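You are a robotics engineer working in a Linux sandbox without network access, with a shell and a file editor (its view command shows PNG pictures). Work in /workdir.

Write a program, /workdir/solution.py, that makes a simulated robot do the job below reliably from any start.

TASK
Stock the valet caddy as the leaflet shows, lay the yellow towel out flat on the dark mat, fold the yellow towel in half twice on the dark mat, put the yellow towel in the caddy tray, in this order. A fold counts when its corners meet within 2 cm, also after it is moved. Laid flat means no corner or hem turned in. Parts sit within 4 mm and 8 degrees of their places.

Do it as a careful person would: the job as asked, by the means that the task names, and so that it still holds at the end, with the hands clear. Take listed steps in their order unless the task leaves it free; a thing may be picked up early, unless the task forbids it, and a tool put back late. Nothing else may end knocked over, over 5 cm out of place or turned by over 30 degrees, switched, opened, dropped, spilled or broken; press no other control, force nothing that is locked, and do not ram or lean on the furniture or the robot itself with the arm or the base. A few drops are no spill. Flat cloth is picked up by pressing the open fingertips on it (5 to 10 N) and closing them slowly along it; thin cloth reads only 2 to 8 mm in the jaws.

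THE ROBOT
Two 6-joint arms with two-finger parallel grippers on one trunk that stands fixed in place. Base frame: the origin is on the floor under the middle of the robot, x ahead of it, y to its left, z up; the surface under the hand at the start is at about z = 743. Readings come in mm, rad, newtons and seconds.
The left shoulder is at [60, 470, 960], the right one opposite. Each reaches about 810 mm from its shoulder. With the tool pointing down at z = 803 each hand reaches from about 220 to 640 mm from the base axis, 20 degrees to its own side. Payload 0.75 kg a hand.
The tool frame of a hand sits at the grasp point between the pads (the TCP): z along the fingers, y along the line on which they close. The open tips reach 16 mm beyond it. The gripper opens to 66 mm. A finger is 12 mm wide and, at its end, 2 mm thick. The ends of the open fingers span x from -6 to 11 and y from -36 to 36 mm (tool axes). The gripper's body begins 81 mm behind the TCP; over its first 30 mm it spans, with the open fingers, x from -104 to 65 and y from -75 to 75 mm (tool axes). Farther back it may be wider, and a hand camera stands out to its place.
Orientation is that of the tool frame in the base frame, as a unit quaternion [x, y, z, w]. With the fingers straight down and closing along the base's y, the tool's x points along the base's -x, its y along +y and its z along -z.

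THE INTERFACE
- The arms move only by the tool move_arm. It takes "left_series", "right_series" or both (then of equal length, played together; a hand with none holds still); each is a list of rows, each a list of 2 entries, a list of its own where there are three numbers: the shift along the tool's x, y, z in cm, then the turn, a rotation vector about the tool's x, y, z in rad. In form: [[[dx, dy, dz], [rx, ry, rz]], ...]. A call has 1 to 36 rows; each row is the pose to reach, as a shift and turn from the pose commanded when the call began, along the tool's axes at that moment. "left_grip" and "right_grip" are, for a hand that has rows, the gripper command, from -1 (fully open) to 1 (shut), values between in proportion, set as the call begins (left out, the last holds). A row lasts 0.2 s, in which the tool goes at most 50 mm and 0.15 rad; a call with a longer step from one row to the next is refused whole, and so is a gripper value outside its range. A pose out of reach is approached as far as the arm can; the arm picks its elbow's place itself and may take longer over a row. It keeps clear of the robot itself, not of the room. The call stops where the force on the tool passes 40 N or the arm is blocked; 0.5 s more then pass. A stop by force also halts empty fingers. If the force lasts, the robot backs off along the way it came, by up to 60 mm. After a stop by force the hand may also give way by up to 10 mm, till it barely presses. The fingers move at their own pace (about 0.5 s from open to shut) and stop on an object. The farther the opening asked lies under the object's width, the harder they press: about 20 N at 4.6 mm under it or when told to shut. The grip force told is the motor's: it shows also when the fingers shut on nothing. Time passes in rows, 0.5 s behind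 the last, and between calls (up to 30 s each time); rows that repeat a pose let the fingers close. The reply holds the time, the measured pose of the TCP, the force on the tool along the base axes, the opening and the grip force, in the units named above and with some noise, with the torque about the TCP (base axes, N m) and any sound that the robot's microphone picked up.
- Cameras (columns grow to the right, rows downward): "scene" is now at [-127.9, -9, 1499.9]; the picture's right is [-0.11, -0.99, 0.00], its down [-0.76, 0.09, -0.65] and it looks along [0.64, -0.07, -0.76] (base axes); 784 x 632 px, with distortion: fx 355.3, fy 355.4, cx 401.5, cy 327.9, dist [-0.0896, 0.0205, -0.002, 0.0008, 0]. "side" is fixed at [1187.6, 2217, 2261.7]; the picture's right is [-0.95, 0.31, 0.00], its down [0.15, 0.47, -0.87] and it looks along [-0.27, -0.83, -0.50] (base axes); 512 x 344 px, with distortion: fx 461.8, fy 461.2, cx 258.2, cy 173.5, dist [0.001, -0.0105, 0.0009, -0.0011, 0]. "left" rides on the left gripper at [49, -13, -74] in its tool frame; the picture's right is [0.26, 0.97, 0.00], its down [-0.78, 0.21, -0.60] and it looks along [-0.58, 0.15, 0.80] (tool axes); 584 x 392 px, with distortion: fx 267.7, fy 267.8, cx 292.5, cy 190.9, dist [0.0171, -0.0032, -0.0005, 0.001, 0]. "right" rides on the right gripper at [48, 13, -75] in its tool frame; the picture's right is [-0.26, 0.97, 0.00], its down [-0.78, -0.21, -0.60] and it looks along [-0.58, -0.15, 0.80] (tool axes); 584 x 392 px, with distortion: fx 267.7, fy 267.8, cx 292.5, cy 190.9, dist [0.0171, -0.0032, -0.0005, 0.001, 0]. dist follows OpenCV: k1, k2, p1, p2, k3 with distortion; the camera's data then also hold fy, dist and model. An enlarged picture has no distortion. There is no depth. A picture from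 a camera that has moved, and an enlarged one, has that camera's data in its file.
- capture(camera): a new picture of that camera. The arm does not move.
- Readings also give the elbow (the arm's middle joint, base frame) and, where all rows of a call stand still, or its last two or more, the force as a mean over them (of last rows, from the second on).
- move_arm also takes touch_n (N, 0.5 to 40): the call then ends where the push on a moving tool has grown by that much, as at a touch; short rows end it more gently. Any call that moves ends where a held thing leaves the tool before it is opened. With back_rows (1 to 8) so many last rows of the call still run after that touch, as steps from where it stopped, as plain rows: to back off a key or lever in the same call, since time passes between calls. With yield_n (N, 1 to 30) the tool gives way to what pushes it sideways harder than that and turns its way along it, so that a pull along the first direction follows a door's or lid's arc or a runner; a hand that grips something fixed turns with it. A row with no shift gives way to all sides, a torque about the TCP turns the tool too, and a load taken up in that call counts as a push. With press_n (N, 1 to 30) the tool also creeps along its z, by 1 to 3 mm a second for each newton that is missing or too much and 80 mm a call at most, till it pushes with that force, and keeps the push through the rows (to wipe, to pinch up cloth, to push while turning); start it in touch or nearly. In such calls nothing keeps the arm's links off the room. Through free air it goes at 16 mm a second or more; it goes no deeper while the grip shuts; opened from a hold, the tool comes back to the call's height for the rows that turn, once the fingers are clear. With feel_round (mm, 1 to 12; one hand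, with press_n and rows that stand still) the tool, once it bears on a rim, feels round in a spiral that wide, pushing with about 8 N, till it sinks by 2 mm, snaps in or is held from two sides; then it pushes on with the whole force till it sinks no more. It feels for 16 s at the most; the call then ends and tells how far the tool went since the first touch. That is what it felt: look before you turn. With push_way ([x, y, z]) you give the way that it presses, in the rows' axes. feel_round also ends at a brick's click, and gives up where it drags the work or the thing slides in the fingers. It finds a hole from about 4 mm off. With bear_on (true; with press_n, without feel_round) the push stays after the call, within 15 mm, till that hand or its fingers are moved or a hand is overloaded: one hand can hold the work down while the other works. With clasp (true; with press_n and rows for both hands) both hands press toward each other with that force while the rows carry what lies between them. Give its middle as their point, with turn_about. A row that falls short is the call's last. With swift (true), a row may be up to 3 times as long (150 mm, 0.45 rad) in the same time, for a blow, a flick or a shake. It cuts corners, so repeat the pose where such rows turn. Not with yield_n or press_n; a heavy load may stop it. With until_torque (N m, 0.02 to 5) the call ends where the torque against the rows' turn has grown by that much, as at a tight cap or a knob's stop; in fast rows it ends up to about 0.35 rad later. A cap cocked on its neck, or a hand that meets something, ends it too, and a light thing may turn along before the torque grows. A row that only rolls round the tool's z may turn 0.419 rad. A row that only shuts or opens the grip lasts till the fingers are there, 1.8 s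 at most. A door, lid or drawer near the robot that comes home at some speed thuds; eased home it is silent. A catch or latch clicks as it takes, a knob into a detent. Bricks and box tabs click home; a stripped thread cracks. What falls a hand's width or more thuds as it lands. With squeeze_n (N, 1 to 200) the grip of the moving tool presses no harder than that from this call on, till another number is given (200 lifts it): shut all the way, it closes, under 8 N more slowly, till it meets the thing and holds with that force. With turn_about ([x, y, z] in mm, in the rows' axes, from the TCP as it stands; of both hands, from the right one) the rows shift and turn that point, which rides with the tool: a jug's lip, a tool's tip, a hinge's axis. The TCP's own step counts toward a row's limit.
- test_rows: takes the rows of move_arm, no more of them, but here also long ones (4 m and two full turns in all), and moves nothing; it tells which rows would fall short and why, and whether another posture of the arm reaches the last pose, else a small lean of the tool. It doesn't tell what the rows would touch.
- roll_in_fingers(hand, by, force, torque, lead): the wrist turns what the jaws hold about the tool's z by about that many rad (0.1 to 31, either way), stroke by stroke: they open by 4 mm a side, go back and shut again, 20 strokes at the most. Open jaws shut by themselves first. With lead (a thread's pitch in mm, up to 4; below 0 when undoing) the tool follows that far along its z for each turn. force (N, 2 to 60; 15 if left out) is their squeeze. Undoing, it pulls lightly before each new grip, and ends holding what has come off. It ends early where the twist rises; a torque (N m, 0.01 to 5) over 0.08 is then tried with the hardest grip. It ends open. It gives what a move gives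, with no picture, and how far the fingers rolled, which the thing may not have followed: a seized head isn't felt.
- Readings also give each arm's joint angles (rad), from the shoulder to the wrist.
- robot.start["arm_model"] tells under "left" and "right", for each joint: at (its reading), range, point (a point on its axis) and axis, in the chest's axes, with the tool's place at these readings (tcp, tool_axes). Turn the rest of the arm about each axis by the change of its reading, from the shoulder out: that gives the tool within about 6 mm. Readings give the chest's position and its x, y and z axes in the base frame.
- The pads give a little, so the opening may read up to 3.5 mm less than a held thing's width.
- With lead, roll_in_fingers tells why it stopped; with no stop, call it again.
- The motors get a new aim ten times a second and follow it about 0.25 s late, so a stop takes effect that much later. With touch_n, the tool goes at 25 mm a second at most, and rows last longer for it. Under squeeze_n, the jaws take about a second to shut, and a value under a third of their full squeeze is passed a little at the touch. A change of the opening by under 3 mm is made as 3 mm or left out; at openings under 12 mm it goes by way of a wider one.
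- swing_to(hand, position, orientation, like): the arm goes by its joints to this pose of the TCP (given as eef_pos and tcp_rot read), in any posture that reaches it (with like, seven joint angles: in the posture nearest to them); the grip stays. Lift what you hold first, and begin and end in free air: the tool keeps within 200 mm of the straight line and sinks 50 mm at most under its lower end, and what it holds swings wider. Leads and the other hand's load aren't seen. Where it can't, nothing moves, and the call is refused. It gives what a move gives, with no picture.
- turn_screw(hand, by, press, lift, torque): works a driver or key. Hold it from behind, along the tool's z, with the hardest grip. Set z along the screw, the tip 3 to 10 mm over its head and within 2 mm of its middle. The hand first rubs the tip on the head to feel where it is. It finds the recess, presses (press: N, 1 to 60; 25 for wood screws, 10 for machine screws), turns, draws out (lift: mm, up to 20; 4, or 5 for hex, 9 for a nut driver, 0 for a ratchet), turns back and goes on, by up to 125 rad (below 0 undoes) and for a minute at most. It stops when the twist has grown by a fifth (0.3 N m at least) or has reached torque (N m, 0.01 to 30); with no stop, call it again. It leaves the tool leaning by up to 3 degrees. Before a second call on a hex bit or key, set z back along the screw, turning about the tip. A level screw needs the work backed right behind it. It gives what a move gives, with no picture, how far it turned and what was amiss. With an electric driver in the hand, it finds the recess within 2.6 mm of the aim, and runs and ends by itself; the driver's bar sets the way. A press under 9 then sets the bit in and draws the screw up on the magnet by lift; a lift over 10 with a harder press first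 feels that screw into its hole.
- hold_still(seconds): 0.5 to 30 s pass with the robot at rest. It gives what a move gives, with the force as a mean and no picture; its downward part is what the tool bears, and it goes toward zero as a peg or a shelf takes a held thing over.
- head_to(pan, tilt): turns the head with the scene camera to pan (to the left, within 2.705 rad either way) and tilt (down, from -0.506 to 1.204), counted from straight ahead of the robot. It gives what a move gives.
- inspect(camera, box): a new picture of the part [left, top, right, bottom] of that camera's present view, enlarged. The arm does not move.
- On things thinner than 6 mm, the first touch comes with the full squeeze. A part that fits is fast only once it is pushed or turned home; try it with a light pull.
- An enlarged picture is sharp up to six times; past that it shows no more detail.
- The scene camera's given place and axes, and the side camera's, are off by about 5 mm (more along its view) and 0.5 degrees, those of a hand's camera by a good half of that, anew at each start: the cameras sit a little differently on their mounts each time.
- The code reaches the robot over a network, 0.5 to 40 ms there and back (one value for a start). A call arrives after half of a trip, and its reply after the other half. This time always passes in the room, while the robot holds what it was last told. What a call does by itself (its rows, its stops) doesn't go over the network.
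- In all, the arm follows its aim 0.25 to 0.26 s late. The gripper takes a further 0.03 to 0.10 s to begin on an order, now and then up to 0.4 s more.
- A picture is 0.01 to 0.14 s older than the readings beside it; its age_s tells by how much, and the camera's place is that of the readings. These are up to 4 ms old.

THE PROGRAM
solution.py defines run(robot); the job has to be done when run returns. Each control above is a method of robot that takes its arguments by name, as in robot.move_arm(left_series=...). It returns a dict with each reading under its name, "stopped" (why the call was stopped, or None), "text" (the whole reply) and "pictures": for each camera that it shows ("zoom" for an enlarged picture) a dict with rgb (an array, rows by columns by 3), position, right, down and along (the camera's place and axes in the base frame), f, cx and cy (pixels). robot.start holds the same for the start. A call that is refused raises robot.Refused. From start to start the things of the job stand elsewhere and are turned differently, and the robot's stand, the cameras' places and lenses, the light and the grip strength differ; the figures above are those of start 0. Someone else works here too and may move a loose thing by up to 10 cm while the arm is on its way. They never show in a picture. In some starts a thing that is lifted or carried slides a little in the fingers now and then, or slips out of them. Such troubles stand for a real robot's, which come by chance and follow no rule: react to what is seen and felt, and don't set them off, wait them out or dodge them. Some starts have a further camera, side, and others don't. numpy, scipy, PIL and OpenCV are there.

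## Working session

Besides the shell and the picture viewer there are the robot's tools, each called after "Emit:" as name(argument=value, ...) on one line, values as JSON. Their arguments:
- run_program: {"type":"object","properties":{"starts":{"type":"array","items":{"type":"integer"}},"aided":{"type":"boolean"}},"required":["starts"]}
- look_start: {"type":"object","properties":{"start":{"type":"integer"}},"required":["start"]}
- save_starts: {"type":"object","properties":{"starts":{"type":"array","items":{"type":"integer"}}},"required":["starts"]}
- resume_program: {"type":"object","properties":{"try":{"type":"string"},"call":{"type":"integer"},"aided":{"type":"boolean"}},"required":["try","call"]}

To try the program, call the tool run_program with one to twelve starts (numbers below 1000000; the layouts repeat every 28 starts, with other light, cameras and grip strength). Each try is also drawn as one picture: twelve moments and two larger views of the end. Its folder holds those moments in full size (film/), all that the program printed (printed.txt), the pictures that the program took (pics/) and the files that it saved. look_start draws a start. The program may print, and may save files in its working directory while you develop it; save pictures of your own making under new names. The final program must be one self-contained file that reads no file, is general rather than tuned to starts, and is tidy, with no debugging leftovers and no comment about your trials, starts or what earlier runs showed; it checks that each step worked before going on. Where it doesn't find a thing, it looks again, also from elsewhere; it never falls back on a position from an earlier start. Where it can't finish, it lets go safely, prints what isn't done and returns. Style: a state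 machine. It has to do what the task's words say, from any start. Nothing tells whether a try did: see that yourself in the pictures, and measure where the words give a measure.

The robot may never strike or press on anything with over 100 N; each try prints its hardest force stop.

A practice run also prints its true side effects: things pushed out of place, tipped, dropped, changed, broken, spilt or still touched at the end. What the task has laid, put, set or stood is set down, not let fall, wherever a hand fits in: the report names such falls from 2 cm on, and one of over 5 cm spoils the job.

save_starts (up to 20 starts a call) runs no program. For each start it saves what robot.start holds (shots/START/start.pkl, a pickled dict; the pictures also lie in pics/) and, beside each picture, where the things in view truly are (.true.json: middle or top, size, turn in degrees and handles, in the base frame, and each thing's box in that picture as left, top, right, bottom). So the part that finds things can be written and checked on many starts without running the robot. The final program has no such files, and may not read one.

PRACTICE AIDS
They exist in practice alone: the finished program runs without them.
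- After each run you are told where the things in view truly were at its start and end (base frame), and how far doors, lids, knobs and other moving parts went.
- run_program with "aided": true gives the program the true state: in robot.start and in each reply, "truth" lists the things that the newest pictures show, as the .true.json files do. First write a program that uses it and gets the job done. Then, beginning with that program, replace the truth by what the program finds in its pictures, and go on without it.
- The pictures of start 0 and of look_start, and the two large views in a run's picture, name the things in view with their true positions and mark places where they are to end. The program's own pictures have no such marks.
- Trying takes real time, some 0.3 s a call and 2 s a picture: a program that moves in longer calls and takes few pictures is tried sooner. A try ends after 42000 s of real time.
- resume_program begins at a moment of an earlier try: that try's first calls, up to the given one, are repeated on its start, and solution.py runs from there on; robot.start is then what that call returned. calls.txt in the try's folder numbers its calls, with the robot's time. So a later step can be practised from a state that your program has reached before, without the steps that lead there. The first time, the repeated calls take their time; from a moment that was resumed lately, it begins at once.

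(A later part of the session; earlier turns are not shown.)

```bash
cd /workdir && cat src/90_towel_job*
```

```text
FOLD_INSET = 22.0                           # of the pinches that lift the towel by a fold
EASY_REACH = np.array([400.0, 0.0])         # both hands reach all of a towel that lies here


class Job(Stocking):
    """The further states, which spread, fold and stow the towel."""

    def __init__(self, robot):
        super().__init__(robot)
        self.towel = None       # its outline as last seen
        self.left_at = None     # where it was last put down
        self.scoops = {}        # for each hand, the place and way in which to take a hem
        self.turns = {}         # for each hand that holds a hem, the yaw at which to lay it
        self.inward = AHEAD     # the way in which the towel is to lie from the held hem
        self.looped = False  # dev

    @property
    def towel_spot(self):
        """The middle of the towel as it is to lie: on the mat and as much in reach as may be."""
        play = MAT_HALF - SIDE / 2 - 16
        return np.clip(EASY_REACH, self.mat.origin - play, self.mat.origin + play)

    def on_mat(self, outline):
        return bool(np.all(np.abs(self.mat.local(outline.border)) < MAT_HALF))

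    def seek_towel(self):
        spots = [self.left_at] * (self.left_at is not None) + list(self.mat.world([[100, 370], [0, 0], [0, -400]]))
        for spot in spots:
            self.towel = scan(self.rig, self.rig.arms, spot, 430 if self.towel else 330)
            if len(self.towel.border):
                self.left_at = self.towel.middle
                return self.towel
        raise Trouble("the towel is not to be seen")

    def find_towel(self):
        """Looks at the towel and decides what it needs next."""
        outline = self.seek_towel()
        towel('scan')  # dev
        flat = outline.measures(SIDE + 2 * FRINGE, 12, 12, 11)
        if self.visits[State.SPREAD] >= 3 and outline.measures(SIDE + 2 * FRINGE, 25, 25, 25): flat = True  # dev
        if flat and self.on_mat(outline) and abs(outline.box()[0].yaw) < 0.35:
            return State.FOLD_ONCE
        for self.inward in (-self.inward, self.inward):
            if self.plan_scoops():
                return State.TAKE_CORNERS
        return State.DRAW_OUT

    def hem_scoop(self, arm, corner, inward, along, turn, laid_yaw):
        """The place at which to take a hem near a corner, so that the hand has about the laid
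        yaw once it has made a turn."""
        middle = beside_corner(corner, inward, along) if self.looped else beside_hem(corner, inward, along)
        return pinch_place(arm, middle, inward, self.level_at(middle) + 1.5, laid_yaw - turn)

    def take(self, arm, place, inward):  # dev
        pinch(self.rig, arm, place) if self.looped else scoop(self.rig, arm, place, inward)  # dev

    def plan_scoops(self):
        """Looks for two neighbouring corners from which the towel lies about inward."""
        self.looped = False  # dev
        corners = [corner for corner in self.towel.corners() if corner.flaw < 2.5]
        for pair in itertools.permutations(corners, 2):
            hem = pair[0].point - pair[1].point
            if not (SIDE - 40 < length(hem) < SIDE + 20 and unit(hem)[1] > 0.7):
                continue
            self.scoops = {}
            for arm, corner in zip(self.rig.arms, pair):
                along, inward = sorted(corner.ways, key=lambda way: arm.side * way @ hem)
                turn = wrap(bearing(self.inward) - bearing(inward))
                place = self.hem_scoop(arm, corner.point, inward, along, turn, -arm.side * math.pi / 2)
                if place and abs(turn) < 1.0:
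                    self.scoops[arm], self.turns[arm] = (place, inward), place.yaw + turn
            if len(self.scoops) == 2:
                return True
        return False

    def take_corners(self):
        for arm in self.rig.arms:
            scoop(self.rig, arm, *self.scoops[arm])
        return State.SPREAD

    def draw_out(self):
        """Hangs the towel from its best corner and draws it out along the bench."""
        rig, (left, right) = self.rig, self.rig.arms
        self.looped = VARIANT(self) % 2 == 0  # dev
        trace('VARIANT', VARIANT(self) % 4)  # dev
        for corner in self.towel.corners():
            along, inward = sorted(corner.ways, key=lambda way: way @ across(corner.inward))
            turn = wrap(-math.pi / 4 - bearing(inward))
            place = self.hem_scoop(left, corner.point, inward, along, turn, -0.7 * math.pi)
            if place:
                break
        else:
            return self.fetch()
        trace('corner', corner.point, corner.flaw, corner.parts, corner.runs, place.yaw, turn)  # dev
        rig.rest(right)
        self.take(left, place, inward)
        drop = math.sqrt(2) * SIDE - 40
        start = np.array([max(self.mat.origin[0] - 120, 325), max(self.mat.origin[1] - 170, -160)])
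        yaw = min(place.yaw + turn + 2 * math.pi * np.arange(-1, 2), key=lambda yaw: abs(yaw + 0.7))
        lead(rig, {left: [at(place.tip[:2] + 50 * corner.inward, MAT_Z + drop + 25)]}, speed=160)
        lead(rig, {left: [at(start, MAT_Z + drop + 25)]}, {left: yaw}, pause=4)
        lead(rig, {left: [[start[0], y, MAT_Z + z] for y, z in ((start[1] + 100, drop - 40), (290, 50), (350, 25))]})
        towel('kite')  # dev
        return State.DOUBLE

    def fetch(self):
        """Brings a towel that the left hand does not reach to the middle."""
        arm, middle = self.rig.right, self.towel.middle
        self.rig.rest(self.rig.left)
        way = across(heading(arm.azimuth(middle)))
        pinch(self.rig, arm, pinch_place(arm, middle, way, CLOTH_Z + 15, arm.azimuth(middle)))
        self.lay_down()
        return State.FIND_TOWEL

    def double(self):
        """Takes the towel's trailing corner with the other hand and lays the towel down
        doubled, so that a corner next to the first one stands out on top."""
        rig, (left, right) = self.rig, self.rig.arms
        held = left.place.tip[:2]
        outline = glance(rig, right, held - 1.15 * SIDE * LEFTWARD)
        tip = outline.border[length(outline.border - held).argmax()]
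        near = outline.border[length(outline.border - tip) < 80]
        inward = unit(unit(near - tip).sum(0))
        middle = tip + 56 * inward - 13 * across(inward) if self.looped else tip + 16 * inward
        trace('tip', tip, length(tip - held), inward, [(c.point, c.flaw, c.runs) for c in outline.corners()[:1]])  # dev
        self.take(right, pinch_place(right, middle, inward, self.level_at(middle) + 1.5, 0.0), inward)
        drop, width = 0.72 * SIDE, span(rig) - 2
        track = laying(np.array([DECK_X + drop + 125, self.towel_spot[1] + 30]), AHEAD, drop, 70.0, 24.0)
        lifted = at(between_hands(rig) - 50 * LEFTWARD, track[0, 2])
        lead(rig, abreast(rig, [lifted, track[0] + [45, 10, 0]], width), {right: 0.0})
        width = stretch(rig, 355.0 if self.looped else 380.0)
        lead(rig, abreast(rig, track[:1], width), pause=3)
        towel('hang1')  # dev
        lead(rig, abreast(rig, track[1:], width), speed=110)
        (unpinch if self.looped else brush_off)(rig, {right: -LEFTWARD})
        towel('triangle')  # dev
        return State.TAKE_SECOND

    def take_second(self):
        """Takes the corner next to the one that the left hand holds."""
        rig, (left, right) = self.rig, self.rig.arms
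        held = left.place.tip[:2]
        outline = glance(rig, right, held - [0.65 * SIDE, 0.65 * SIDE])
        corners = [corner for corner in outline.corners() if 0.72 < length(corner.point - held) / SIDE < 1.06]
        trace('second', [(c.point, c.flaw, c.runs, length(c.point - held)) for c in corners[:2]])  # dev
        if not corners:
            raise Trouble("no second corner of the towel stands out")
        corner = corners[0]
        along, inward = sorted(corner.ways, key=lambda way: -way @ (held - corner.point))
        turn = -bearing(inward)
        place = self.hem_scoop(right, corner.point, inward, along, turn, math.pi / 2)
        self.take(right, place, inward)
        self.turns = {left: left.place.yaw + math.pi / 4, right: place.yaw + turn}
        self.inward = AHEAD
        return State.SPREAD

    def spread(self):
        """Lifts the towel by a hem and lays it out flat."""
        rig, middle, drop = self.rig, self.towel_spot, SIDE - HEM_GRASP
        track = laying(middle - (SIDE / 2 - HEM_GRASP) * self.inward, -self.inward, drop, 55.0, 10.0)
        if self.looped:  # dev
            if middle[0] > 440: middle = EASY_REACH  # dev
            track = laying(middle - (SIDE / 2 - 54) * self.inward, -self.inward, SIDE - 60, 60.0, 22.0)  # dev
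        track[:, 0] = track[:, 0].clip(DECK_X + 30, min(self.mat.origin[0] + MAT_HALF[0] + 5, 645))
        top, width = track[0, 2], min(span(rig), SIDE - 2 * HEM_INSET - 20)
        way = unit((rig.left.place.tip - rig.right.place.tip)[:2])
        lead(rig, abreast(rig, [at(between_hands(rig) + 60 * self.inward, top)], width, way))
        lead(rig, abreast(rig, [at(middle, top)], width), self.turns)
        width = stretch(rig, SIDE - HEM_INSET)
        lead(rig, abreast(rig, track[:1], width), pause=4)
        towel('hang2')  # dev
        lead(rig, abreast(rig, track[1:], width), speed=110)
        towel('laid2'); trace('span', span(rig), width)  # dev
        if self.looped:  # dev
            unpinch(rig, {arm: -self.inward + 0.33 * arm.side * LEFTWARD for arm in rig.arms})  # dev
        else:  # dev
            brush_off(rig, {arm: -self.inward + 0.8 * arm.side * LEFTWARD for arm in rig.arms})
        self.left_at = middle
        return State.FIND_TOWEL

    def fold_once(self):
        """Lifts the towel by the middles of its side hems, so that it hangs doubled, turns it a
        quarter and lays it down with the fold to the right."""
        rig, (left, right) = self.rig, self.rig.arms
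        corners = self.towel.quad()
        trace('quad', corners)  # dev
        for arm, (far, near) in ((left, corners[[0, 1]]), (right, corners[[3, 2]])):
            hem = unit(far - near)
            middle = (far + near) / 2 + FOLD_BIAS * hem - arm.side * FOLD_INSET * across(hem)
            pinch(rig, arm, pinch_place(arm, middle, hem, CLOTH_Z, -math.pi / 2))
        self.left_at = spot = np.array([self.towel_spot[0], max(self.mat.origin[1] - 110, -100)])
        track = laying(spot - 65 * LEFTWARD, -LEFTWARD, SIDE / 2 - PINCH_OPENING / 2 + 5, 70.0, 7.0)
        lead(rig, abreast(rig, [at(between_hands(rig), track[0, 2])], span(rig) - 2), speed=100)
        width = stretch(rig, SIDE - FOLD_INSET)
        middles = np.linspace(at(between_hands(rig), track[0, 2]), track[0], 7)[1:]
        ways = heading(np.linspace(math.pi / 2, math.pi, 7)[1:])
        yaws = {arm: arm.place.yaw + math.pi / 2 for arm in rig.arms}
        lead(rig, abreast(rig, middles, width, ways), yaws, {left: 0.35 * AHEAD}, pause=4)
        towel('hangf1'); trace(span(rig), width)  # dev
        lead(rig, abreast(rig, track[1:], width, -AHEAD), leans={arm: 0.45 * LEFTWARD for arm in rig.arms}, speed=90)
        trace(span(rig), width)  # dev
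        let_lie(rig, {arm: -LEFTWARD for arm in rig.arms})
        strip = self.seek_towel()
        trace('FOLD1', fold_dist(towel('fold1')))  # dev
        if not strip.measures(np.tile([SIDE, SIDE / 2], 2) + 2 * FRINGE, 25, 25, 25):
            raise Trouble("the first fold is not even")
        return State.FOLD_AGAIN

    def fold_again(self):
        """Lifts the doubled towel by the middles of its long edges and lays it down again."""
        rig, (left, right) = self.rig, self.rig.arms
        corners = self.towel.quad()
        way = unit(corners[0] - corners[1] + corners[3] - corners[2])
        hems, fold, outward = corners[:2].mean(0), corners[2:].mean(0), across(way)
        rig.rest(right)  # dev
        closeup(rig, left, at(hems, CLOTH_Z), -1.57, [0, -0.25], 150, 45, 'edge')  # dev
        press_down(rig, right, pinch_place(right, fold + 16 * outward, way, CLOTH_Z + 2, math.pi / 2, 0.7), PINCH_OPENING)
        place = pinch_place(left, hems - 12 * outward, outward, CLOTH_Z, 0.0)  # dev
        if VARIANT(self) // 2 % 2 and place:  # dev
            scoop(rig, left, place, -outward)  # dev
        else:  # dev
            press_down(rig, left, pinch_place(left, hems - 26 * outward, way, CLOTH_Z + 2, -math.pi / 2, 0.3), PINCH_OPENING)  # dev
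            rig.press({left: -12 * outward}, PRESS, rows=6); jaws(rig, left)  # dev
            rig.go({left: left.place.shifted(14 * UP)}, speed=50)  # dev
            place = pinch_place(left, hems - 10 * outward, way, CLOTH_Z, -math.pi / 2, 0.3)  # dev
            for h in (12, 3): rig.move({left: left.place.with_tip(place.tip + h * UP)}, speed=40, pause=2)  # dev
            land(rig, left); jaws(rig, left); towel('peeled'); close_on(rig, left)  # dev
        close_on(rig, right)
        leans = {arm: arm.place.lean for arm in rig.arms}
        self.left_at = spot = np.array([max(self.mat.origin[0] - 80, 400), between_hands(rig)[1]])
        track = laying(spot + 65 * AHEAD, AHEAD, SIDE / 2 - PINCH_OPENING / 2 + 5, 70.0, 9.0)
        width = span(rig)
        lead(rig, abreast(rig, [at(between_hands(rig), track[0, 2]), track[0]], width), leans=leans, speed=90, pause=3)
        towel('hangf2'); scene(self.mat, 'p_hangf2', 830., (200, 200, 100))  # dev
        lead(rig, abreast(rig, track[1:], width), leans={arm: lean - 0.3 * AHEAD for arm, lean in leans.items()}, speed=80)
        let_lie(rig, {arm: unit(AHEAD + arm.side * LEFTWARD) for arm in rig.arms})
        packet = self.seek_towel()
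        trace('FOLD2', fold_dist(towel('fold2')))  # dev
        rig.rest(right); closeup(rig, left, at(self.towel.quad()[1], CLOTH_Z), -0.8, [0, 0], 150, 45, 'stack')  # dev
        if not packet.measures(SIDE / 2 + 2 * FRINGE, 35, 35, 35):
            raise Trouble("the second fold is not even")
        return State.STOW

    def stow(self):
        """Takes the folded towel by its fold and draws it over the tray's wall into the tray."""
        rig, arm = self.rig, self.rig.right
        rig.rest(rig.left)
        self.locate_caddy()
        corners = self.towel.quad()
        inward = unit(corners[1] - corners[0] + corners[2] - corners[3])
        place = pinch_place(arm, corners[[0, 3]].mean(0) + 14 * inward, inward, CLOTH_Z + 3, math.pi / 2)
        if place is None:
            raise Trouble("the folded towel is out of reach")
        options = []
        for sign in (1, -1):
            way = sign * heading(self.caddy.yaw)
            end = self.caddy.world(TRAY_MIDDLE) + 50 * way
            for laps in (-1, 0, 1):
                yaw = place.yaw + wrap(bearing(-way) - bearing(inward)) + 2 * math.pi * laps
                last = Place(at(end, TRAY_Z + 30), yaw)
                if arm.reaches(last) and clearance(last, 30.0, self.standing()) > 0:
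                    options.append((abs(yaw - arm.azimuth(end)), yaw, way, end))
        if not options:
            raise Trouble("the tray is out of reach")
        _, yaw, way, end = min(options, key=lambda option: option[0])
        scoop(rig, arm, place, inward)
        drop = SIDE / 2 - 30
        track = laying(end, way, drop, 60.0, 14.0)
        track[:3, 2] += [30, 32, 20]
        lead(rig, {arm: [at(place.tip[:2] + 60 * inward, track[0, 2])]}, speed=90)
        towel('hang3'); scene(self.mat, 'p_hang3', 830., (150, 200, 100))  # dev
        lead(rig, {arm: [at(arm.place.tip, TRAVEL_Z + 20), at(track[0], TRAVEL_Z + 20)]}, {arm: yaw})
        lead(rig, {arm: track[:1]}, pause=3)
        lead(rig, {arm: track[1:]}, speed=70)
        let_lie(rig, {arm: 0.3 * way})
        self.left_at = self.caddy.world(TRAY_MIDDLE)
        self.towel = scan(rig, [arm], self.left_at, 330)
        c = towel('tray'); trace('TRAY', self.caddy.local(c) - TRAY_MIDDLE, fold_dist(c)); self.towel.measures(SIDE / 2 + 2 * FRINGE, 35, 35, 35)  # dev
        rig.rest(arm)
        return State.DONE

    def lay_down(self):
        """Puts down the towel, however it hangs from the hands, where both reach it."""
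        rig = self.rig
        holders = [arm for arm in rig.arms if 0.5 < arm.width < 12 and not arm.load]
        if not holders:
            return
        for arm in rig.arms:
            if arm not in holders:
                rig.rest(arm)
        width = min(span(rig), SIDE - 2 * HEM_INSET) * (len(holders) - 1)
        track = np.array([at(EASY_REACH + [100, 0], TRAVEL_Z + 60), at(EASY_REACH - [90, 0], MAT_Z + 15)])
        self.left_at = EASY_REACH
        lead(rig, {arm: [at(arm.place.tip, track[0, 2]), *abreast(rig, track, width)[arm]] for arm in holders})
        let_lie(rig, {arm: -AHEAD for arm in holders})


FOLD_BIAS = 0.0
def VARIANT(job): return int(abs(job.caddy.origin[0]) / 7)  # dev


def run_job(job, state):
    job.visits = visits = Counter()
    while state is not State.DONE:
        try:
            trace('==', state.name)  # dev
            if job.caddy: save_job(job)  # dev
            visits[state] += 1  # dev
            if visits[State.FIND_TOWEL] > 5 or visits[State.FOLD_ONCE] > 1: return  # dev
            state = getattr(job, state.name.lower())()
        except Trouble as trouble:
            trace('TROUBLE', trouble)  # dev
            print(state.name, str(trouble)[:60])
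            job.failures[state] += 1
            if sum(job.failures.values()) > 5 or state.value >= State.FOLD_ONCE.value:
                return
            if state.value >= State.FIND_TOWEL.value:
                job.lay_down()
                state = State.FIND_TOWEL
                continue
            job.let_go()
            if state in (State.HAND_OVER, State.SEAT_PART, State.CHECK_STOCK):
                state = State.FIND_CADDY
```

```bash
cd /workdir && cat src/40_kit* src/50_handling*
```

```text
# ---------------------------------------------------------------- seeing the kit

@dataclass(frozen=True)
class Shape:
    """A turned part: its size, and the height above its foot at which it is gripped."""
    height: float
    radius: float
    top_radius: float
    shoulder: float
    cap: float
    grip: float


BOTTLE = Shape(height=120.0, radius=21.0, top_radius=12.3, shoulder=88.0, cap=16.0, grip=76.0)
STICK = Shape(height=85.0, radius=12.0, top_radius=12.0, shoulder=85.0, cap=0.0, grip=65.0)


@dataclass(frozen=True)
class Part:
    name: str
    shape: Shape
    colour: str


PARTS = [Part("glass cleaner bottle", BOTTLE, "blue"), Part("wax bottle", BOTTLE, "orange"),
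         Part("wheel cleaner bottle", BOTTLE, "red"), Part("touch-up paint stick", STICK, "black"),
         Part("lacquer stick", STICK, "white"), Part("door seal stick", STICK, "green"),
         Part("lock oil stick", STICK, "purple")]
# Hue and its tolerance in degrees, and the least saturation.
HUES = {"red": (0, 11, 0.5), "orange": (22, 10, 0.55), "yellow": (47, 14, 0.36), "green": (127, 28, 0.25),
        "teal": (188, 14, 0.25), "blue": (220, 14, 0.5), "purple": (270, 22, 0.22)}

# The caddy in its own frame: a block with holes, and the tray toward -y.
BLOCK_Z, HOLE_Z, TRAY_Z = 780.0, 748.0, 744.0
BLOCK = np.array([[-102.0, 42.0], [102.0, 42.0], [102.0, 161.0], [-102.0, 161.0]])
TRAY_MIDDLE, TRAY_HALF = np.array([0.0, -59.0]), 96.0
HOLES = {BOTTLE: np.array([[x, 126.5] for x in (-68.0, 0.0, 68.0)]),
         STICK: np.array([[x, 67.5] for x in (-76.5, -25.5, 25.5, 76.5)])}
HOLE_PLAY = 2.0


def ramp(value, low, high):
    return np.clip((value - low) / (high - low), 0, 1)


def likeness(rgb, colour):
    """How much each pixel looks like a colour, from 0 to 1."""
    hue, saturation, value = cv2.split(cv2.cvtColor(blurred(rgb, 0.8) / 255, cv2.COLOR_RGB2HSV))
    light = np.percentile(value, 85)
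    if colour == "white":
        return ramp(saturation, 0.13, 0.07) * ramp(value, 0.85 * light, 1.12 * light)
    if colour == "black":
        around = cv2.morphologyEx(value, cv2.MORPH_CLOSE, np.ones((45, 45)))
        return ramp(value / (around + 0.02), 0.8, 0.55) * ramp(saturation * value, 0.1, 0.06)
    middle, tolerance, least = HUES[colour]
    return (ramp(np.abs((hue - middle + 180) % 360 - 180), 1.2 * tolerance, 0.8 * tolerance)
            * ramp(saturation, 0.85 * least, 1.15 * least) * ramp(value, 0.08, 0.16))


def plan_grid(low, high, step):
    """Points on the bench, indexed by x and then by y."""
    return np.dstack(np.meshgrid(*(np.arange(a, b, step) for a, b in zip(low, high)), indexing="ij"))


def ring(radius, count=32):
    """A circle as short edge segments."""
    angles = np.linspace(0, 2 * math.pi, count, endpoint=False)
    return radius * heading(angles[:, None] + [0.0, 0.02])


def line(start, end, count=10):
    shares = np.linspace(0.05, 0.95, count)[:, None] + [0.0, 0.01]
    return start + shares[..., None] * (end - start)


def fit_edges(view, model, spans, colour=None):
    """The values, each within its span, at which the model's edge segments best meet edges
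    in the picture, and the contrast along them there. With a colour, each segment has a third
    point, on the side where that colour is to be."""
    spans = np.array(spans, float)
    values = np.zeros(len(spans))
    steps = np.linspace(-1, 1, {2: 61, 3: 21, 4: 11}[len(spans)])
    trials = np.array(list(itertools.product(steps, repeat=len(spans))), np.float32)
    like = likeness(view.rgb, colour) if colour else None
    for share in (1.0, 0.25, 0.08):
        segments = model(values)
        seen = view.sees(segments[:, 0])
        if seen.sum() < 12:
            return values, 0.0
        pixels = view.project(segments[seen])
        normals = across(unit(pixels[:, 1] - pixels[:, 0]))
        shifts = np.array([((view.project(model(values + change)[seen, 0]) - pixels[:, 0]) * normals).sum(1)
                           for change in np.diag(share * spans)], np.float32)
        reach = math.ceil(np.abs(shifts).sum(0).max()) + 8
        spots = pixels[:, :1] + np.arange(-reach, reach, 0.25)[:, None] * normals[:, None]

        def slope(image, width):
            return ndimage.gaussian_filter1d(pick(image, spots), 4 * width, axis=1, order=1) * 10 * width

        light = ndimage.gaussian_filter1d(pick(view.rgb, spots).mean(2), 16, axis=1)
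        strength = np.sqrt(np.tanh(2 * length(slope(view.rgb, 1.0)) / (light + 25)) / 2)
        if colour:
            inward = np.sign(((pixels[:, 2] - pixels[:, 0]) * normals).sum(1))
            strength *= 1 + 0.8 * np.clip(1.5 * inward[:, None] * slope(like, 1.5), -1, 0.4)
        strength *= pick(view.free, spots) > 0.99
        stride = 4 * (steps[1] - steps[0]) * np.abs(shifts).mean(1).max()
        strength = ndimage.maximum_filter1d(strength, 1 + 2 * int(stride / 2), axis=1)
        scores = strength[np.arange(len(pixels)), np.rint((trials @ shifts + reach) * 4).astype(int)]
        best = (scores.mean(1) - 0.01 * ((values / spans + share * trials) ** 2).sum(1)).argmax()
        values = values + share * spans * trials[best]
    return values, float(scores[best].mean() ** 2)


def part_edges(shape, foot, axis, eye):
    """The edges by which a part with this foot and axis shows to an eye, each with a point on
    the side of the body's colour, or its own start where that is neither side."""
    side = unit(np.cross(axis, eye - foot))
    plane = np.array([side, np.cross(axis, side)])      # its second axis points away from the eye
    rim, sole = ring(shape.top_radius) @ plane, ring(shape.radius - 0.3)[19:30] @ plane
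    far, near = foot + shape.height * axis + rim[:17], foot + (shape.height - shape.cap) * axis + rim[19:30]
    edges = [(far, far[:, :1] - (shape.cap == 0) * 0.5 * rim[:17, :1]),
             (near, near[:, :1] - (shape.cap > 0) * 5 * axis),
             (foot + axis + sole, foot + 9 * axis + sole[:, :1])]
    tangent = math.asin(min(shape.radius / max((foot - eye) @ plane[1], 1.0), 0.9))
    for angle in (-tangent, math.pi + tangent):
        outward = shape.radius * heading(angle) @ plane
        flank = line(foot + outward + 0.1 * shape.shoulder * axis, foot + outward + shape.shoulder * axis, 14)
        edges.append((flank, flank[:, :1] - 0.5 * outward))
    return np.concatenate([np.concatenate(pair, 1) for pair in edges])


def roundness(view, grid, z, radius):
    """How well a level circle about each point of a grid shows as an edge, from 0 to 1."""
    step = round(grid[1, 0, 0] - grid[0, 0, 0])
    points = at(plan_grid(grid[0, 0], grid[-1, -1] + 0.5, 1.0), z)
    slope = np.gradient(blurred(np.log(view.sample(blurred(view.rgb.mean(2), 0.7), points) + 12), 0.8))
    strength = np.tanh(np.hypot(*slope) / 0.04) * view.sees(points)
    offsets = plan_grid([-16, -16], [17, 17], 1.0)
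    band = np.exp(-((length(offsets) - radius) / 1.2) ** 2)
    slope_angle, band_angle = np.arctan2(*slope), np.arctan2(offsets[..., 0], offsets[..., 1])
    match = sum(cv2.filter2D(strength * wave(2 * slope_angle), -1, band * wave(2 * band_angle) / band.sum())
                for wave in (np.cos, np.sin))
    return ndimage.maximum_filter(match, step)[::step, ::step]


def find_parts(views, parts, low, high, level=BENCH_Z):
    """Where the parts stand within a rectangle, and how sure each is (0 to 1)."""
    step = 3.0
    grid = plan_grid(np.subtract(low, 40), np.add(high, 40), step)
    totals, weights = ({part: np.zeros(grid.shape[:2]) for part in parts} for _ in range(2))

    def mean_over(image, radius, inner=None):
        offsets = length(plan_grid([-36, -36], [37, 37], step))
        kernel = ((offsets <= radius) & (offsets >= (inner or 0))).astype(np.float32)
        return cv2.filter2D(image, -1, kernel / kernel.sum())

    for view in views:
        for part in parts:
            shape = part.shape
            body = likeness(view.rgb, part.colour) * view.free
            top = likeness(view.rgb, "white") * view.free if shape is BOTTLE else body
            high_up, lower = (at(grid, level + z) for z in (shape.height, 0.85 * shape.shoulder))
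            face, rim = view.sample(top, high_up), shape.top_radius
            score = mean_over(face, rim - 3) - 1.1 * mean_over(face, rim + 9, rim + 3)
            if shape is BOTTLE:
                score = np.minimum(score + 0.3, 2 * mean_over(view.sample(body, lower), shape.radius - 2))
            elif part.colour == "black":
                column = [view.sample(body, at(grid, level + z)) for z in (12, 52, 68)]
                flank = sum(mean_over(face, rim - 4) - 0.8 * mean_over(face, rim + 12, rim + 4)
                            for face in column) / len(column)
                score = ramp(flank, 0.0, 0.3) * 1.8 * (roundness(view, grid, level + shape.height, rim) - 0.3)
            elif part.colour == "white":
                capped = sum(likeness(view.rgb, other.colour) for other in PARTS if other.shape is BOTTLE)
                score = score - 3 * mean_over(view.sample(capped, high_up), rim + 7)
            weight = mean_over(view.sample(view.free, high_up), rim + 6) > 0.97
            weight = weight * ramp(-unit(high_up - view.origin)[..., 2], 0.45, 0.75)
            totals[part] += weight * np.maximum(score, 0)
            weights[part] += weight
    found = {}
    for part in parts:
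        scores = totals[part] / (weights[part] + 0.3) * np.all((grid >= low) & (grid <= high), -1)
        best = np.unravel_index(scores.argmax(), scores.shape)
        found[part] = grid[best], float(scores[best])
    return found


def measure_standing(view, part, foot):
    """The foot of an upright part, refined on its edges; None if they do not show."""
    shift, contrast = fit_edges(
        view, lambda shift: part_edges(part.shape, foot + at(shift, 0.0), UP, view.origin), [10, 10], part.colour)
    return foot + at(shift, 0.0) if contrast > 0.22 else None


def without(view, shape, foot, axis=UP):
    """A copy of a view in which a part counts as hiding what is behind it."""
    side = unit(np.cross(axis, [1.0, 0.0, 0.0]))
    circle = ring(1.0)[:, 0] @ [side, np.cross(axis, side)]
    sections = ((0.0, shape.radius), (shape.shoulder, shape.radius), (shape.height, shape.top_radius))
    return view.behind([np.vstack([foot + z * axis + (radius + 2) * circle for z, radius in sections])])


def find_caddy(views, low, high):
    """The caddy's frame within a rectangle of the bench, and how sure it is (0 to 1)."""
    step = 4.0
    grid = plan_grid(np.subtract(low, 200), np.add(high, 200), step)
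    points = at(grid, BLOCK_Z)
    votes, counts = np.zeros(grid.shape[:2]), np.zeros(grid.shape[:2])
    for view in views:
        value = view.rgb.max(2)
        teal = likeness(view.rgb, "teal")
        if teal.sum() > 300:
            teal = teal * (value > 0.62 * np.percentile(value[teal > 0.5], 70))
        seen = view.sees(points) & (unit(points - view.origin)[..., 2] < -0.5)
        votes += seen * (2 * view.sample(teal, points) - 1)
        counts += seen
    evidence = (votes / np.maximum(counts, 1)).astype(np.float32)
    around, best = plan_grid([-208, -208], [209, 209], step), (0.0, None)
    for yaw in np.arange(-math.pi, math.pi, 0.06):
        local = Frame(np.zeros(2), yaw).local(around)
        beyond = (np.abs(local) - BLOCK[2]).max(-1)
        pattern = np.where(beyond < 0, np.where(local[..., 1] > BLOCK[0, 1], 1.0, 0.25), -1.0 * (beyond < 20))
        for shape, holes in HOLES.items():
            pattern[length(local[..., None, :] - holes).min(-1) < shape.radius] = -2.0
        scores = cv2.filter2D(evidence, -1, (pattern / np.abs(pattern).sum()).astype(np.float32))
        if scores.max() > best[0]:
            best = float(scores.max()), Frame(grid[np.unravel_index(scores.argmax(), scores.shape)], yaw)
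    return best[1], best[0]


def measure_caddy(view, caddy, filled=()):
    """The caddy's frame, refined on the block's outline and its empty holes; None if they do
    not show."""
    edges = [line(BLOCK[i - 1], BLOCK[i], 24) for i in range(4)]
    for shape, holes in HOLES.items():
        edges += [hole + ring(shape.radius + HOLE_PLAY) for hole in holes
                  if not any(length(hole - other) < 1 for other in filled)]
    edges = np.concatenate(edges)

    def moved(values):
        block = Frame(caddy.world(BLOCK.mean(0)) + values[:2], caddy.yaw + values[2])
        return Frame(block.world(-BLOCK.mean(0)), block.yaw)

    values, contrast = fit_edges(view, lambda values: at(moved(values).world(edges), BLOCK_Z), [8, 8, 0.06])
    trace('caddy contrast', contrast)  # dev
    return moved(values) if contrast > 0.22 else None


def caddy_drawings(view):
    """The corner pixels of dark four-sided drawings on white paper, the squarest first."""
    colour = blurred(view.rgb, 0.7)
    value, chroma = colour.max(2), np.ptp(colour, axis=2)
    paper = (chroma < 0.16 * value) & (value > 0.7 * np.percentile(value[view.free], 90))
    found = []
    for contour in cv2.findContours(paper.astype(np.uint8), cv2.RETR_LIST, cv2.CHAIN_APPROX_NONE)[0]:
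        area, hull = cv2.contourArea(contour), cv2.convexHull(contour)
        if area < 0.003 * view.lens[0, 0] ** 2 or len(hull) < 4:
            continue
        corners = cv2.approxPolyN(hull.astype(np.float32), 4).reshape(-1, 2)
        inside = cv2.fillConvexPoly(np.zeros(paper.shape, np.uint8), hull, 1) > 0
        red, green, blue = np.median(colour[inside], 0)
        filling = area / (cv2.contourArea(corners) + 1)
        if (len(corners) == 4 and filling > 0.88 and view.free[inside].all()
                and min(green, blue) > 1.2 * red and paper[inside].mean() < 0.3):
            found.append((filling, corners))
    return [corners for _, corners in sorted(found, key=lambda pair: -pair[0])]


def read_drawing(view, corners):
    """Each part's hole as a drawing of the caddy from above shows it; None if it does not."""
    if cv2.contourArea(corners, oriented=True) > 0:
        corners = corners[::-1]
    outline = np.float32([[-102, -161], [102, -161], [102, 161], [-102, 161]])
    patch = plan_grid([-1, -1], [1.01, 1.01], 0.1).reshape(-1, 2)
    patch = patch[length(patch) <= 1]
    maps = {part: likeness(view.rgb, part.colour) for part in PARTS}
    maps[PARTS[4]] = ramp(view.rgb.min(2) / np.percentile(view.rgb.min(2), 90), 0.45, 0.65)
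    for turn in range(4):
        warp = cv2.getPerspectiveTransform(outline, np.roll(corners, turn, 0).astype(np.float32))
        layout, clear = {}, True
        for shape, holes in HOLES.items():
            parts = [part for part in PARTS if part.shape is shape]
            spots = cv2.perspectiveTransform(holes[:, None] + (shape.radius + 8) * patch, warp)
            shares = np.array([pick(maps[part], spots).mean(1) * (part.colour != "black") for part in parts])
            trace('shares', turn, shares)  # dev
            for row, column in zip(*linear_sum_assignment(-shares)):
                layout[parts[row]] = holes[column]
                rivals = np.delete(shares[row], column).max()
                clear &= parts[row].colour == "black" or shares[row, column] > 0.03 + 2 * rivals
        if clear:
            return layout
    return None


# ---------------------------------------------------------------- handling the parts

HOVER_Z = 905.0     # the open fingers clear the bottles


def hand_points(opening):
    """Points on the fingers, the camera and the gripper's body, in the tool's axes."""
    points = []
    for (z0, xs0, ys0), (z1, xs1, ys1) in zip(FINGER_SECTIONS, FINGER_SECTIONS[1:]):
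        for share in np.linspace(0, 1, 5):
            xs, ys = (np.add(a, share * np.subtract(b, a)) for a, b in ((xs0, xs1), (ys0, ys1)))
            points += [[x, side * (opening / 2 + y), z0 + share * (z1 - z0)] for side in (1, -1)
                       for x in np.linspace(*xs, 3) for y in np.linspace(*ys, 3)]
    points += [[x, y, -62] for x in (35, 55, 75) for y in (-35, 0, 35)]
    points += [[x, y, -81] for x in np.linspace(-104, 65, 9) for y in np.linspace(-75, 75, 7)]
    return np.array(points)


def clearance(place, opening, standing):
    """How far the hand at a place stays from the robot's deck and the standing parts."""
    points = place.world(hand_points(opening))
    gaps = [np.maximum(points[:, 0] - DECK_X, points[:, 2] - DECK_Z) - 10]
    for shape, foot in standing:
        apart, above = length(points[:, :2] - foot[:2]), points[:, 2] - foot[2]
        gaps += [np.maximum(apart - shape.radius, above - shape.height + shape.cap),
                 np.maximum(apart - shape.top_radius, above - shape.height)]
    return np.min(gaps)


@dataclass
class Load:
    """How an upright part sits in the fingers: its foot in the tool's axes, and how far the
    tool leans along its heading."""
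    part: Part
    foot: np.ndarray
    pitch: float

    @classmethod
    def planned(cls, part, pitch):
        return cls(part, part.shape.grip * np.array([math.sin(pitch), 0.0, math.cos(pitch)]), pitch)

    @property
    def shape(self):
        return self.part.shape

    @property
    def axis(self):
        return -np.array([math.sin(self.pitch), 0.0, math.cos(self.pitch)])

    @property
    def opening(self):
        return 2 * self.shape.radius + 11

    def place(self, foot, yaw):
        """The tool's place with the part upright on this foot."""
        place = Place(np.zeros(3), yaw, self.pitch * heading(yaw))
        return place.shifted(foot - place.world(self.foot))


def ranked_grips(arm, loads, foot, standing):
    """Pairs of load and tool place for a part standing on this foot, the best first."""
    found = []
    for load, roll in itertools.product(loads, np.arange(-2.6, 2.61, 0.13)):
        place = load.place(foot, arm.azimuth(foot) + roll)
        gap = clearance(place, load.opening, standing)
        found.append((min(gap, 8) + 0.3 * min(gap, 25) - 20 * abs(load.pitch) - 0.7 * abs(roll), load, place))
    spare = at(10 * heading(arm.azimuth(foot)), 50.0)
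    for _, load, place in sorted(found, key=lambda entry: -entry[0]):
        if arm.reaches(place, place.shifted(spare)):
            yield load, place


def best_grip(rig, arm, loads, foot, standing):
    for load, place in itertools.islice(ranked_grips(arm, loads, foot, standing), 60):
        if foot[0] > DECK_X + 90 or rig.allows(arm, place.shifted([-4.0, 0.0, 0.0])):
            trace('  grip gap', clearance(place, load.opening, standing), 'pitch', load.pitch, 'roll', place.yaw - arm.azimuth(foot))  # dev
            return load, place
    raise Trouble(f"the {arm.name} hand does not reach {np.round(foot)}")


def grips(part):
    return [Load.planned(part, pitch) for pitch in (0.0, 0.12, -0.12, 0.25, -0.25, 0.4, -0.4)]


def measure_held(view, tool, load, play):
    """The load as the hand's picture shows it, however far it has slid along its axis and
    within some play across it; None if the part's edges do not show."""
    def changed(values, slide):
        foot = load.foot - (slide + values[3]) * load.axis + [values[0], values[2], 0.0]
        return replace(load, foot=foot, pitch=load.pitch + (values[0] - values[1]) / load.shape.height)

    def edges(moved):
        return part_edges(load.shape, tool.world(moved.foot), tool.axes @ moved.axis, view.origin)

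    spans = [play, 2.5, play / 3, 3.5]
    fits = [(*fit_edges(view, lambda values: edges(changed(values, slide)), spans, load.part.colour), slide)
            for slide in (0, 6, -6, 12, 18, 24, 30)]
    values, contrast, slide = max(fits, key=lambda fit: fit[1] * (1 - 0.005 * abs(fit[2])))
    trace('  held', values, slide, contrast)  # dev
    return replace(changed(values, slide), pitch=load.pitch) if contrast > 0.2 else None


def felt_load(arm):
    """The load as the fingers' opening tells it: as it was, slid down to its cap, or gone."""
    load, shape = arm.load, arm.load.shape
    if abs(arm.width - 2 * shape.radius) < 7:
        return load
    if abs(arm.width - 2 * shape.top_radius) < 6:
        slide = max(shape.height - shape.cap + load.foot @ load.axis, 0.0)
        return replace(load, foot=load.foot - slide * load.axis)
    return None


def feel_load(arm):
    arm.load = felt_load(arm)
    if arm.load is None:
        raise Trouble("a part is not in the fingers")


def check_load(rig, arm, play=1.2):
    """Makes sure that the part is still in the fingers, and takes in how it sits there."""
    feel_load(arm)
    view = rig.look(arm)
    keep('held', view, tool=arm.place, load=(arm.load.foot, arm.load.pitch, arm.load.shape.height), part=arm.load.part.name)  # dev
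    arm.load = measure_held(view, arm.place, arm.load, play) or arm.load
    return view


def pick_up(rig, arm, part, foot, loads, standing):
    """Takes an upright part, after a close look for it, and lifts it a little."""
    for _ in range(3):
        load, place = best_grip(rig, arm, loads, foot, standing)
        hover = arm.within_reach(place.at_height(HOVER_Z))
        rig.travel(arm, hover, height=HOVER_Z + 30, opening=load.opening, pause=2)
        view = rig.look(arm)
        xy, sure = find_parts([view], [part], foot[:2] - 110, foot[:2] + 110)[part]
        keep('hover', view, part=part.name, foot=foot)  # dev
        seen = measure_standing(view, part, at(xy, foot[2])) if sure > 0.35 else None
        trace(part.colour, 'seen', sure, xy - foot[:2], None if seen is None else seen - foot)  # dev
        if seen is None:
            break
        moved, foot = length(seen - foot), seen
        if moved < 15:
            return grasp(rig, arm, load, foot, place.yaw)
    raise Trouble(f"the {part.name} is not where it was")


def grasp(rig, arm, load, foot, yaw):
    place = load.place(foot, yaw)
    above = place.at_height(foot[2] + load.shape.height + TIP + 10)
    rig.go({arm: above}, speed=80, pause=3)
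    rig.settle(arm, above, within=2.0)
    if rig.move({arm: place}, touch_n=14, pause=2) and arm.place.point[2] > place.point[2] + 8:
        rig.go({arm: above}, speed=80)
        raise Trouble("the fingers met something on the way down")
    rig.settle(arm, place, within=2.0, tries=2)
    rig.stay([arm], 3, opening=0.0)
    up = UP @ arm.place.axes
    arm.load = Load(load.part, arm.place.local(foot) * [1, 0, 1], math.atan2(-up[0], -up[2]))
    trace('  shut', arm.width, arm.place.local(foot), up * 1000)  # dev
    rig.move({arm: arm.load.place(foot + 25 * UP, yaw)}, speed=80, pause=1)
    check_load(rig, arm, play=4.0)


def carry(rig, arm, foot, yaw, standing, lowest=BENCH_Z + 25):
    """Brings the held part's foot to a point, as low as the standing parts allow."""
    load, here = arm.load, arm.place
    start = here.world(load.foot)
    shares = np.linspace(0, 1, 40)
    track = start + shares[:, None] * (foot - start)
    level = max(lowest, start[2], foot[2])
    for level in np.arange(level, BENCH_Z + 165, 15):
        places = [load.place(at(point, level), here.yaw + share * (yaw - here.yaw))
                  for point, share in zip(track, shares)]
        if (all(clearance(place, arm.width, standing) > 25 for place in places)
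                and np.all(track[:, 0] > DECK_X + load.shape.radius + 20)
                and all(level > other[2] + shape.height + 22
                        or length(track[:, :2] - other[:2]).min() > shape.radius + load.shape.radius + 25
                        for shape, other in standing)):
            break
    path = [arm.within_reach(load.place(at(start, level), here.yaw)),
            arm.within_reach(load.place(at(foot, level), yaw)), load.place(foot, yaw)]
    trace('  carry at', level)  # dev
    for goal, speed in zip(path, (100, 180, 80)):
        goal = goal.shifted(goal.axes @ (load.foot - arm.load.foot))
        if length(goal.point - arm.place.point) > 6:
            stopped = rig.move({arm: goal}, speed=speed, pause=2)
            feel_load(arm)
            if stopped:
                raise Trouble(f"a carry ended early: {stopped}")


def release(rig, arm):
    """Opens a little and draws the fingers straight up off the part."""
    load, arm.load = arm.load, None
    rig.stay([arm], 3, opening=load.opening - 2)
    here = arm.place
    rise = here.world(load.foot)[2] + load.shape.height + TIP + 15 - here.point[2]
    rig.go({arm: here.shifted(0.4 * rise * UP)}, speed=50)
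    rig.go({arm: arm.within_reach(here.shifted(rise * UP))}, speed=100)
    rig.go({arm: arm.within_reach(here.at_height(HOVER_Z + 30))})


def set_down(rig, arm, spot, standing):
    """Stands the held part on a spot and lets go; returns its foot."""
    yaw = best_grip(rig, arm, [arm.load], spot, standing)[1].yaw
    carry(rig, arm, spot + 30 * UP, yaw, standing)
    check_load(rig, arm)
    rig.go({arm: arm.load.place(spot + 10 * UP, yaw)}, speed=50, pause=1)
    for _ in range(3):
        rig.move({arm: arm.load.place(spot - 3 * UP, yaw)}, touch_n=12, pause=2)
        foot = arm.place.world(arm.load.foot)
        trace('  set', foot - spot, arm.force)  # dev
        if foot[2] < spot[2] + 3:
            break
    release(rig, arm)
    return at(foot, spot[2])


def sink_into(rig, arm, hole, yaw):
    """Lowers the held part into a hole; tells whether it went in and down to the bottom."""
    load, rim = arm.load, at(hole, BLOCK_Z)
    for height in (12, 6):
        rig.go({arm: load.place(rim + height * UP, yaw)}, speed=40, pause=3)
    rig.settle(arm, load.place(rim + 6 * UP, yaw), load.foot, within=0.8, tries=4)
    here = arm.place
    stopped = rig.move({arm: here.shifted(rim - 9 * UP - here.world(load.foot))}, touch_n=14, pause=2)
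    trace('  enter', bool(stopped), arm.place.world(load.foot) - rim, arm.force)  # dev
    if arm.place.world(load.foot)[2] > BLOCK_Z - 4.5:
        return False
    for _ in range(3):
        stopped = rig.move({arm: load.place(at(hole, HOLE_Z), yaw)}, touch_n=14, pause=2)
        trace('  sink', bool(stopped), arm.place.world(load.foot) - rim, arm.force)  # dev
        if arm.place.world(load.foot)[2] < HOLE_Z + 6:
            break
    return arm.place.world(load.foot)[2] < HOLE_Z + 14
```

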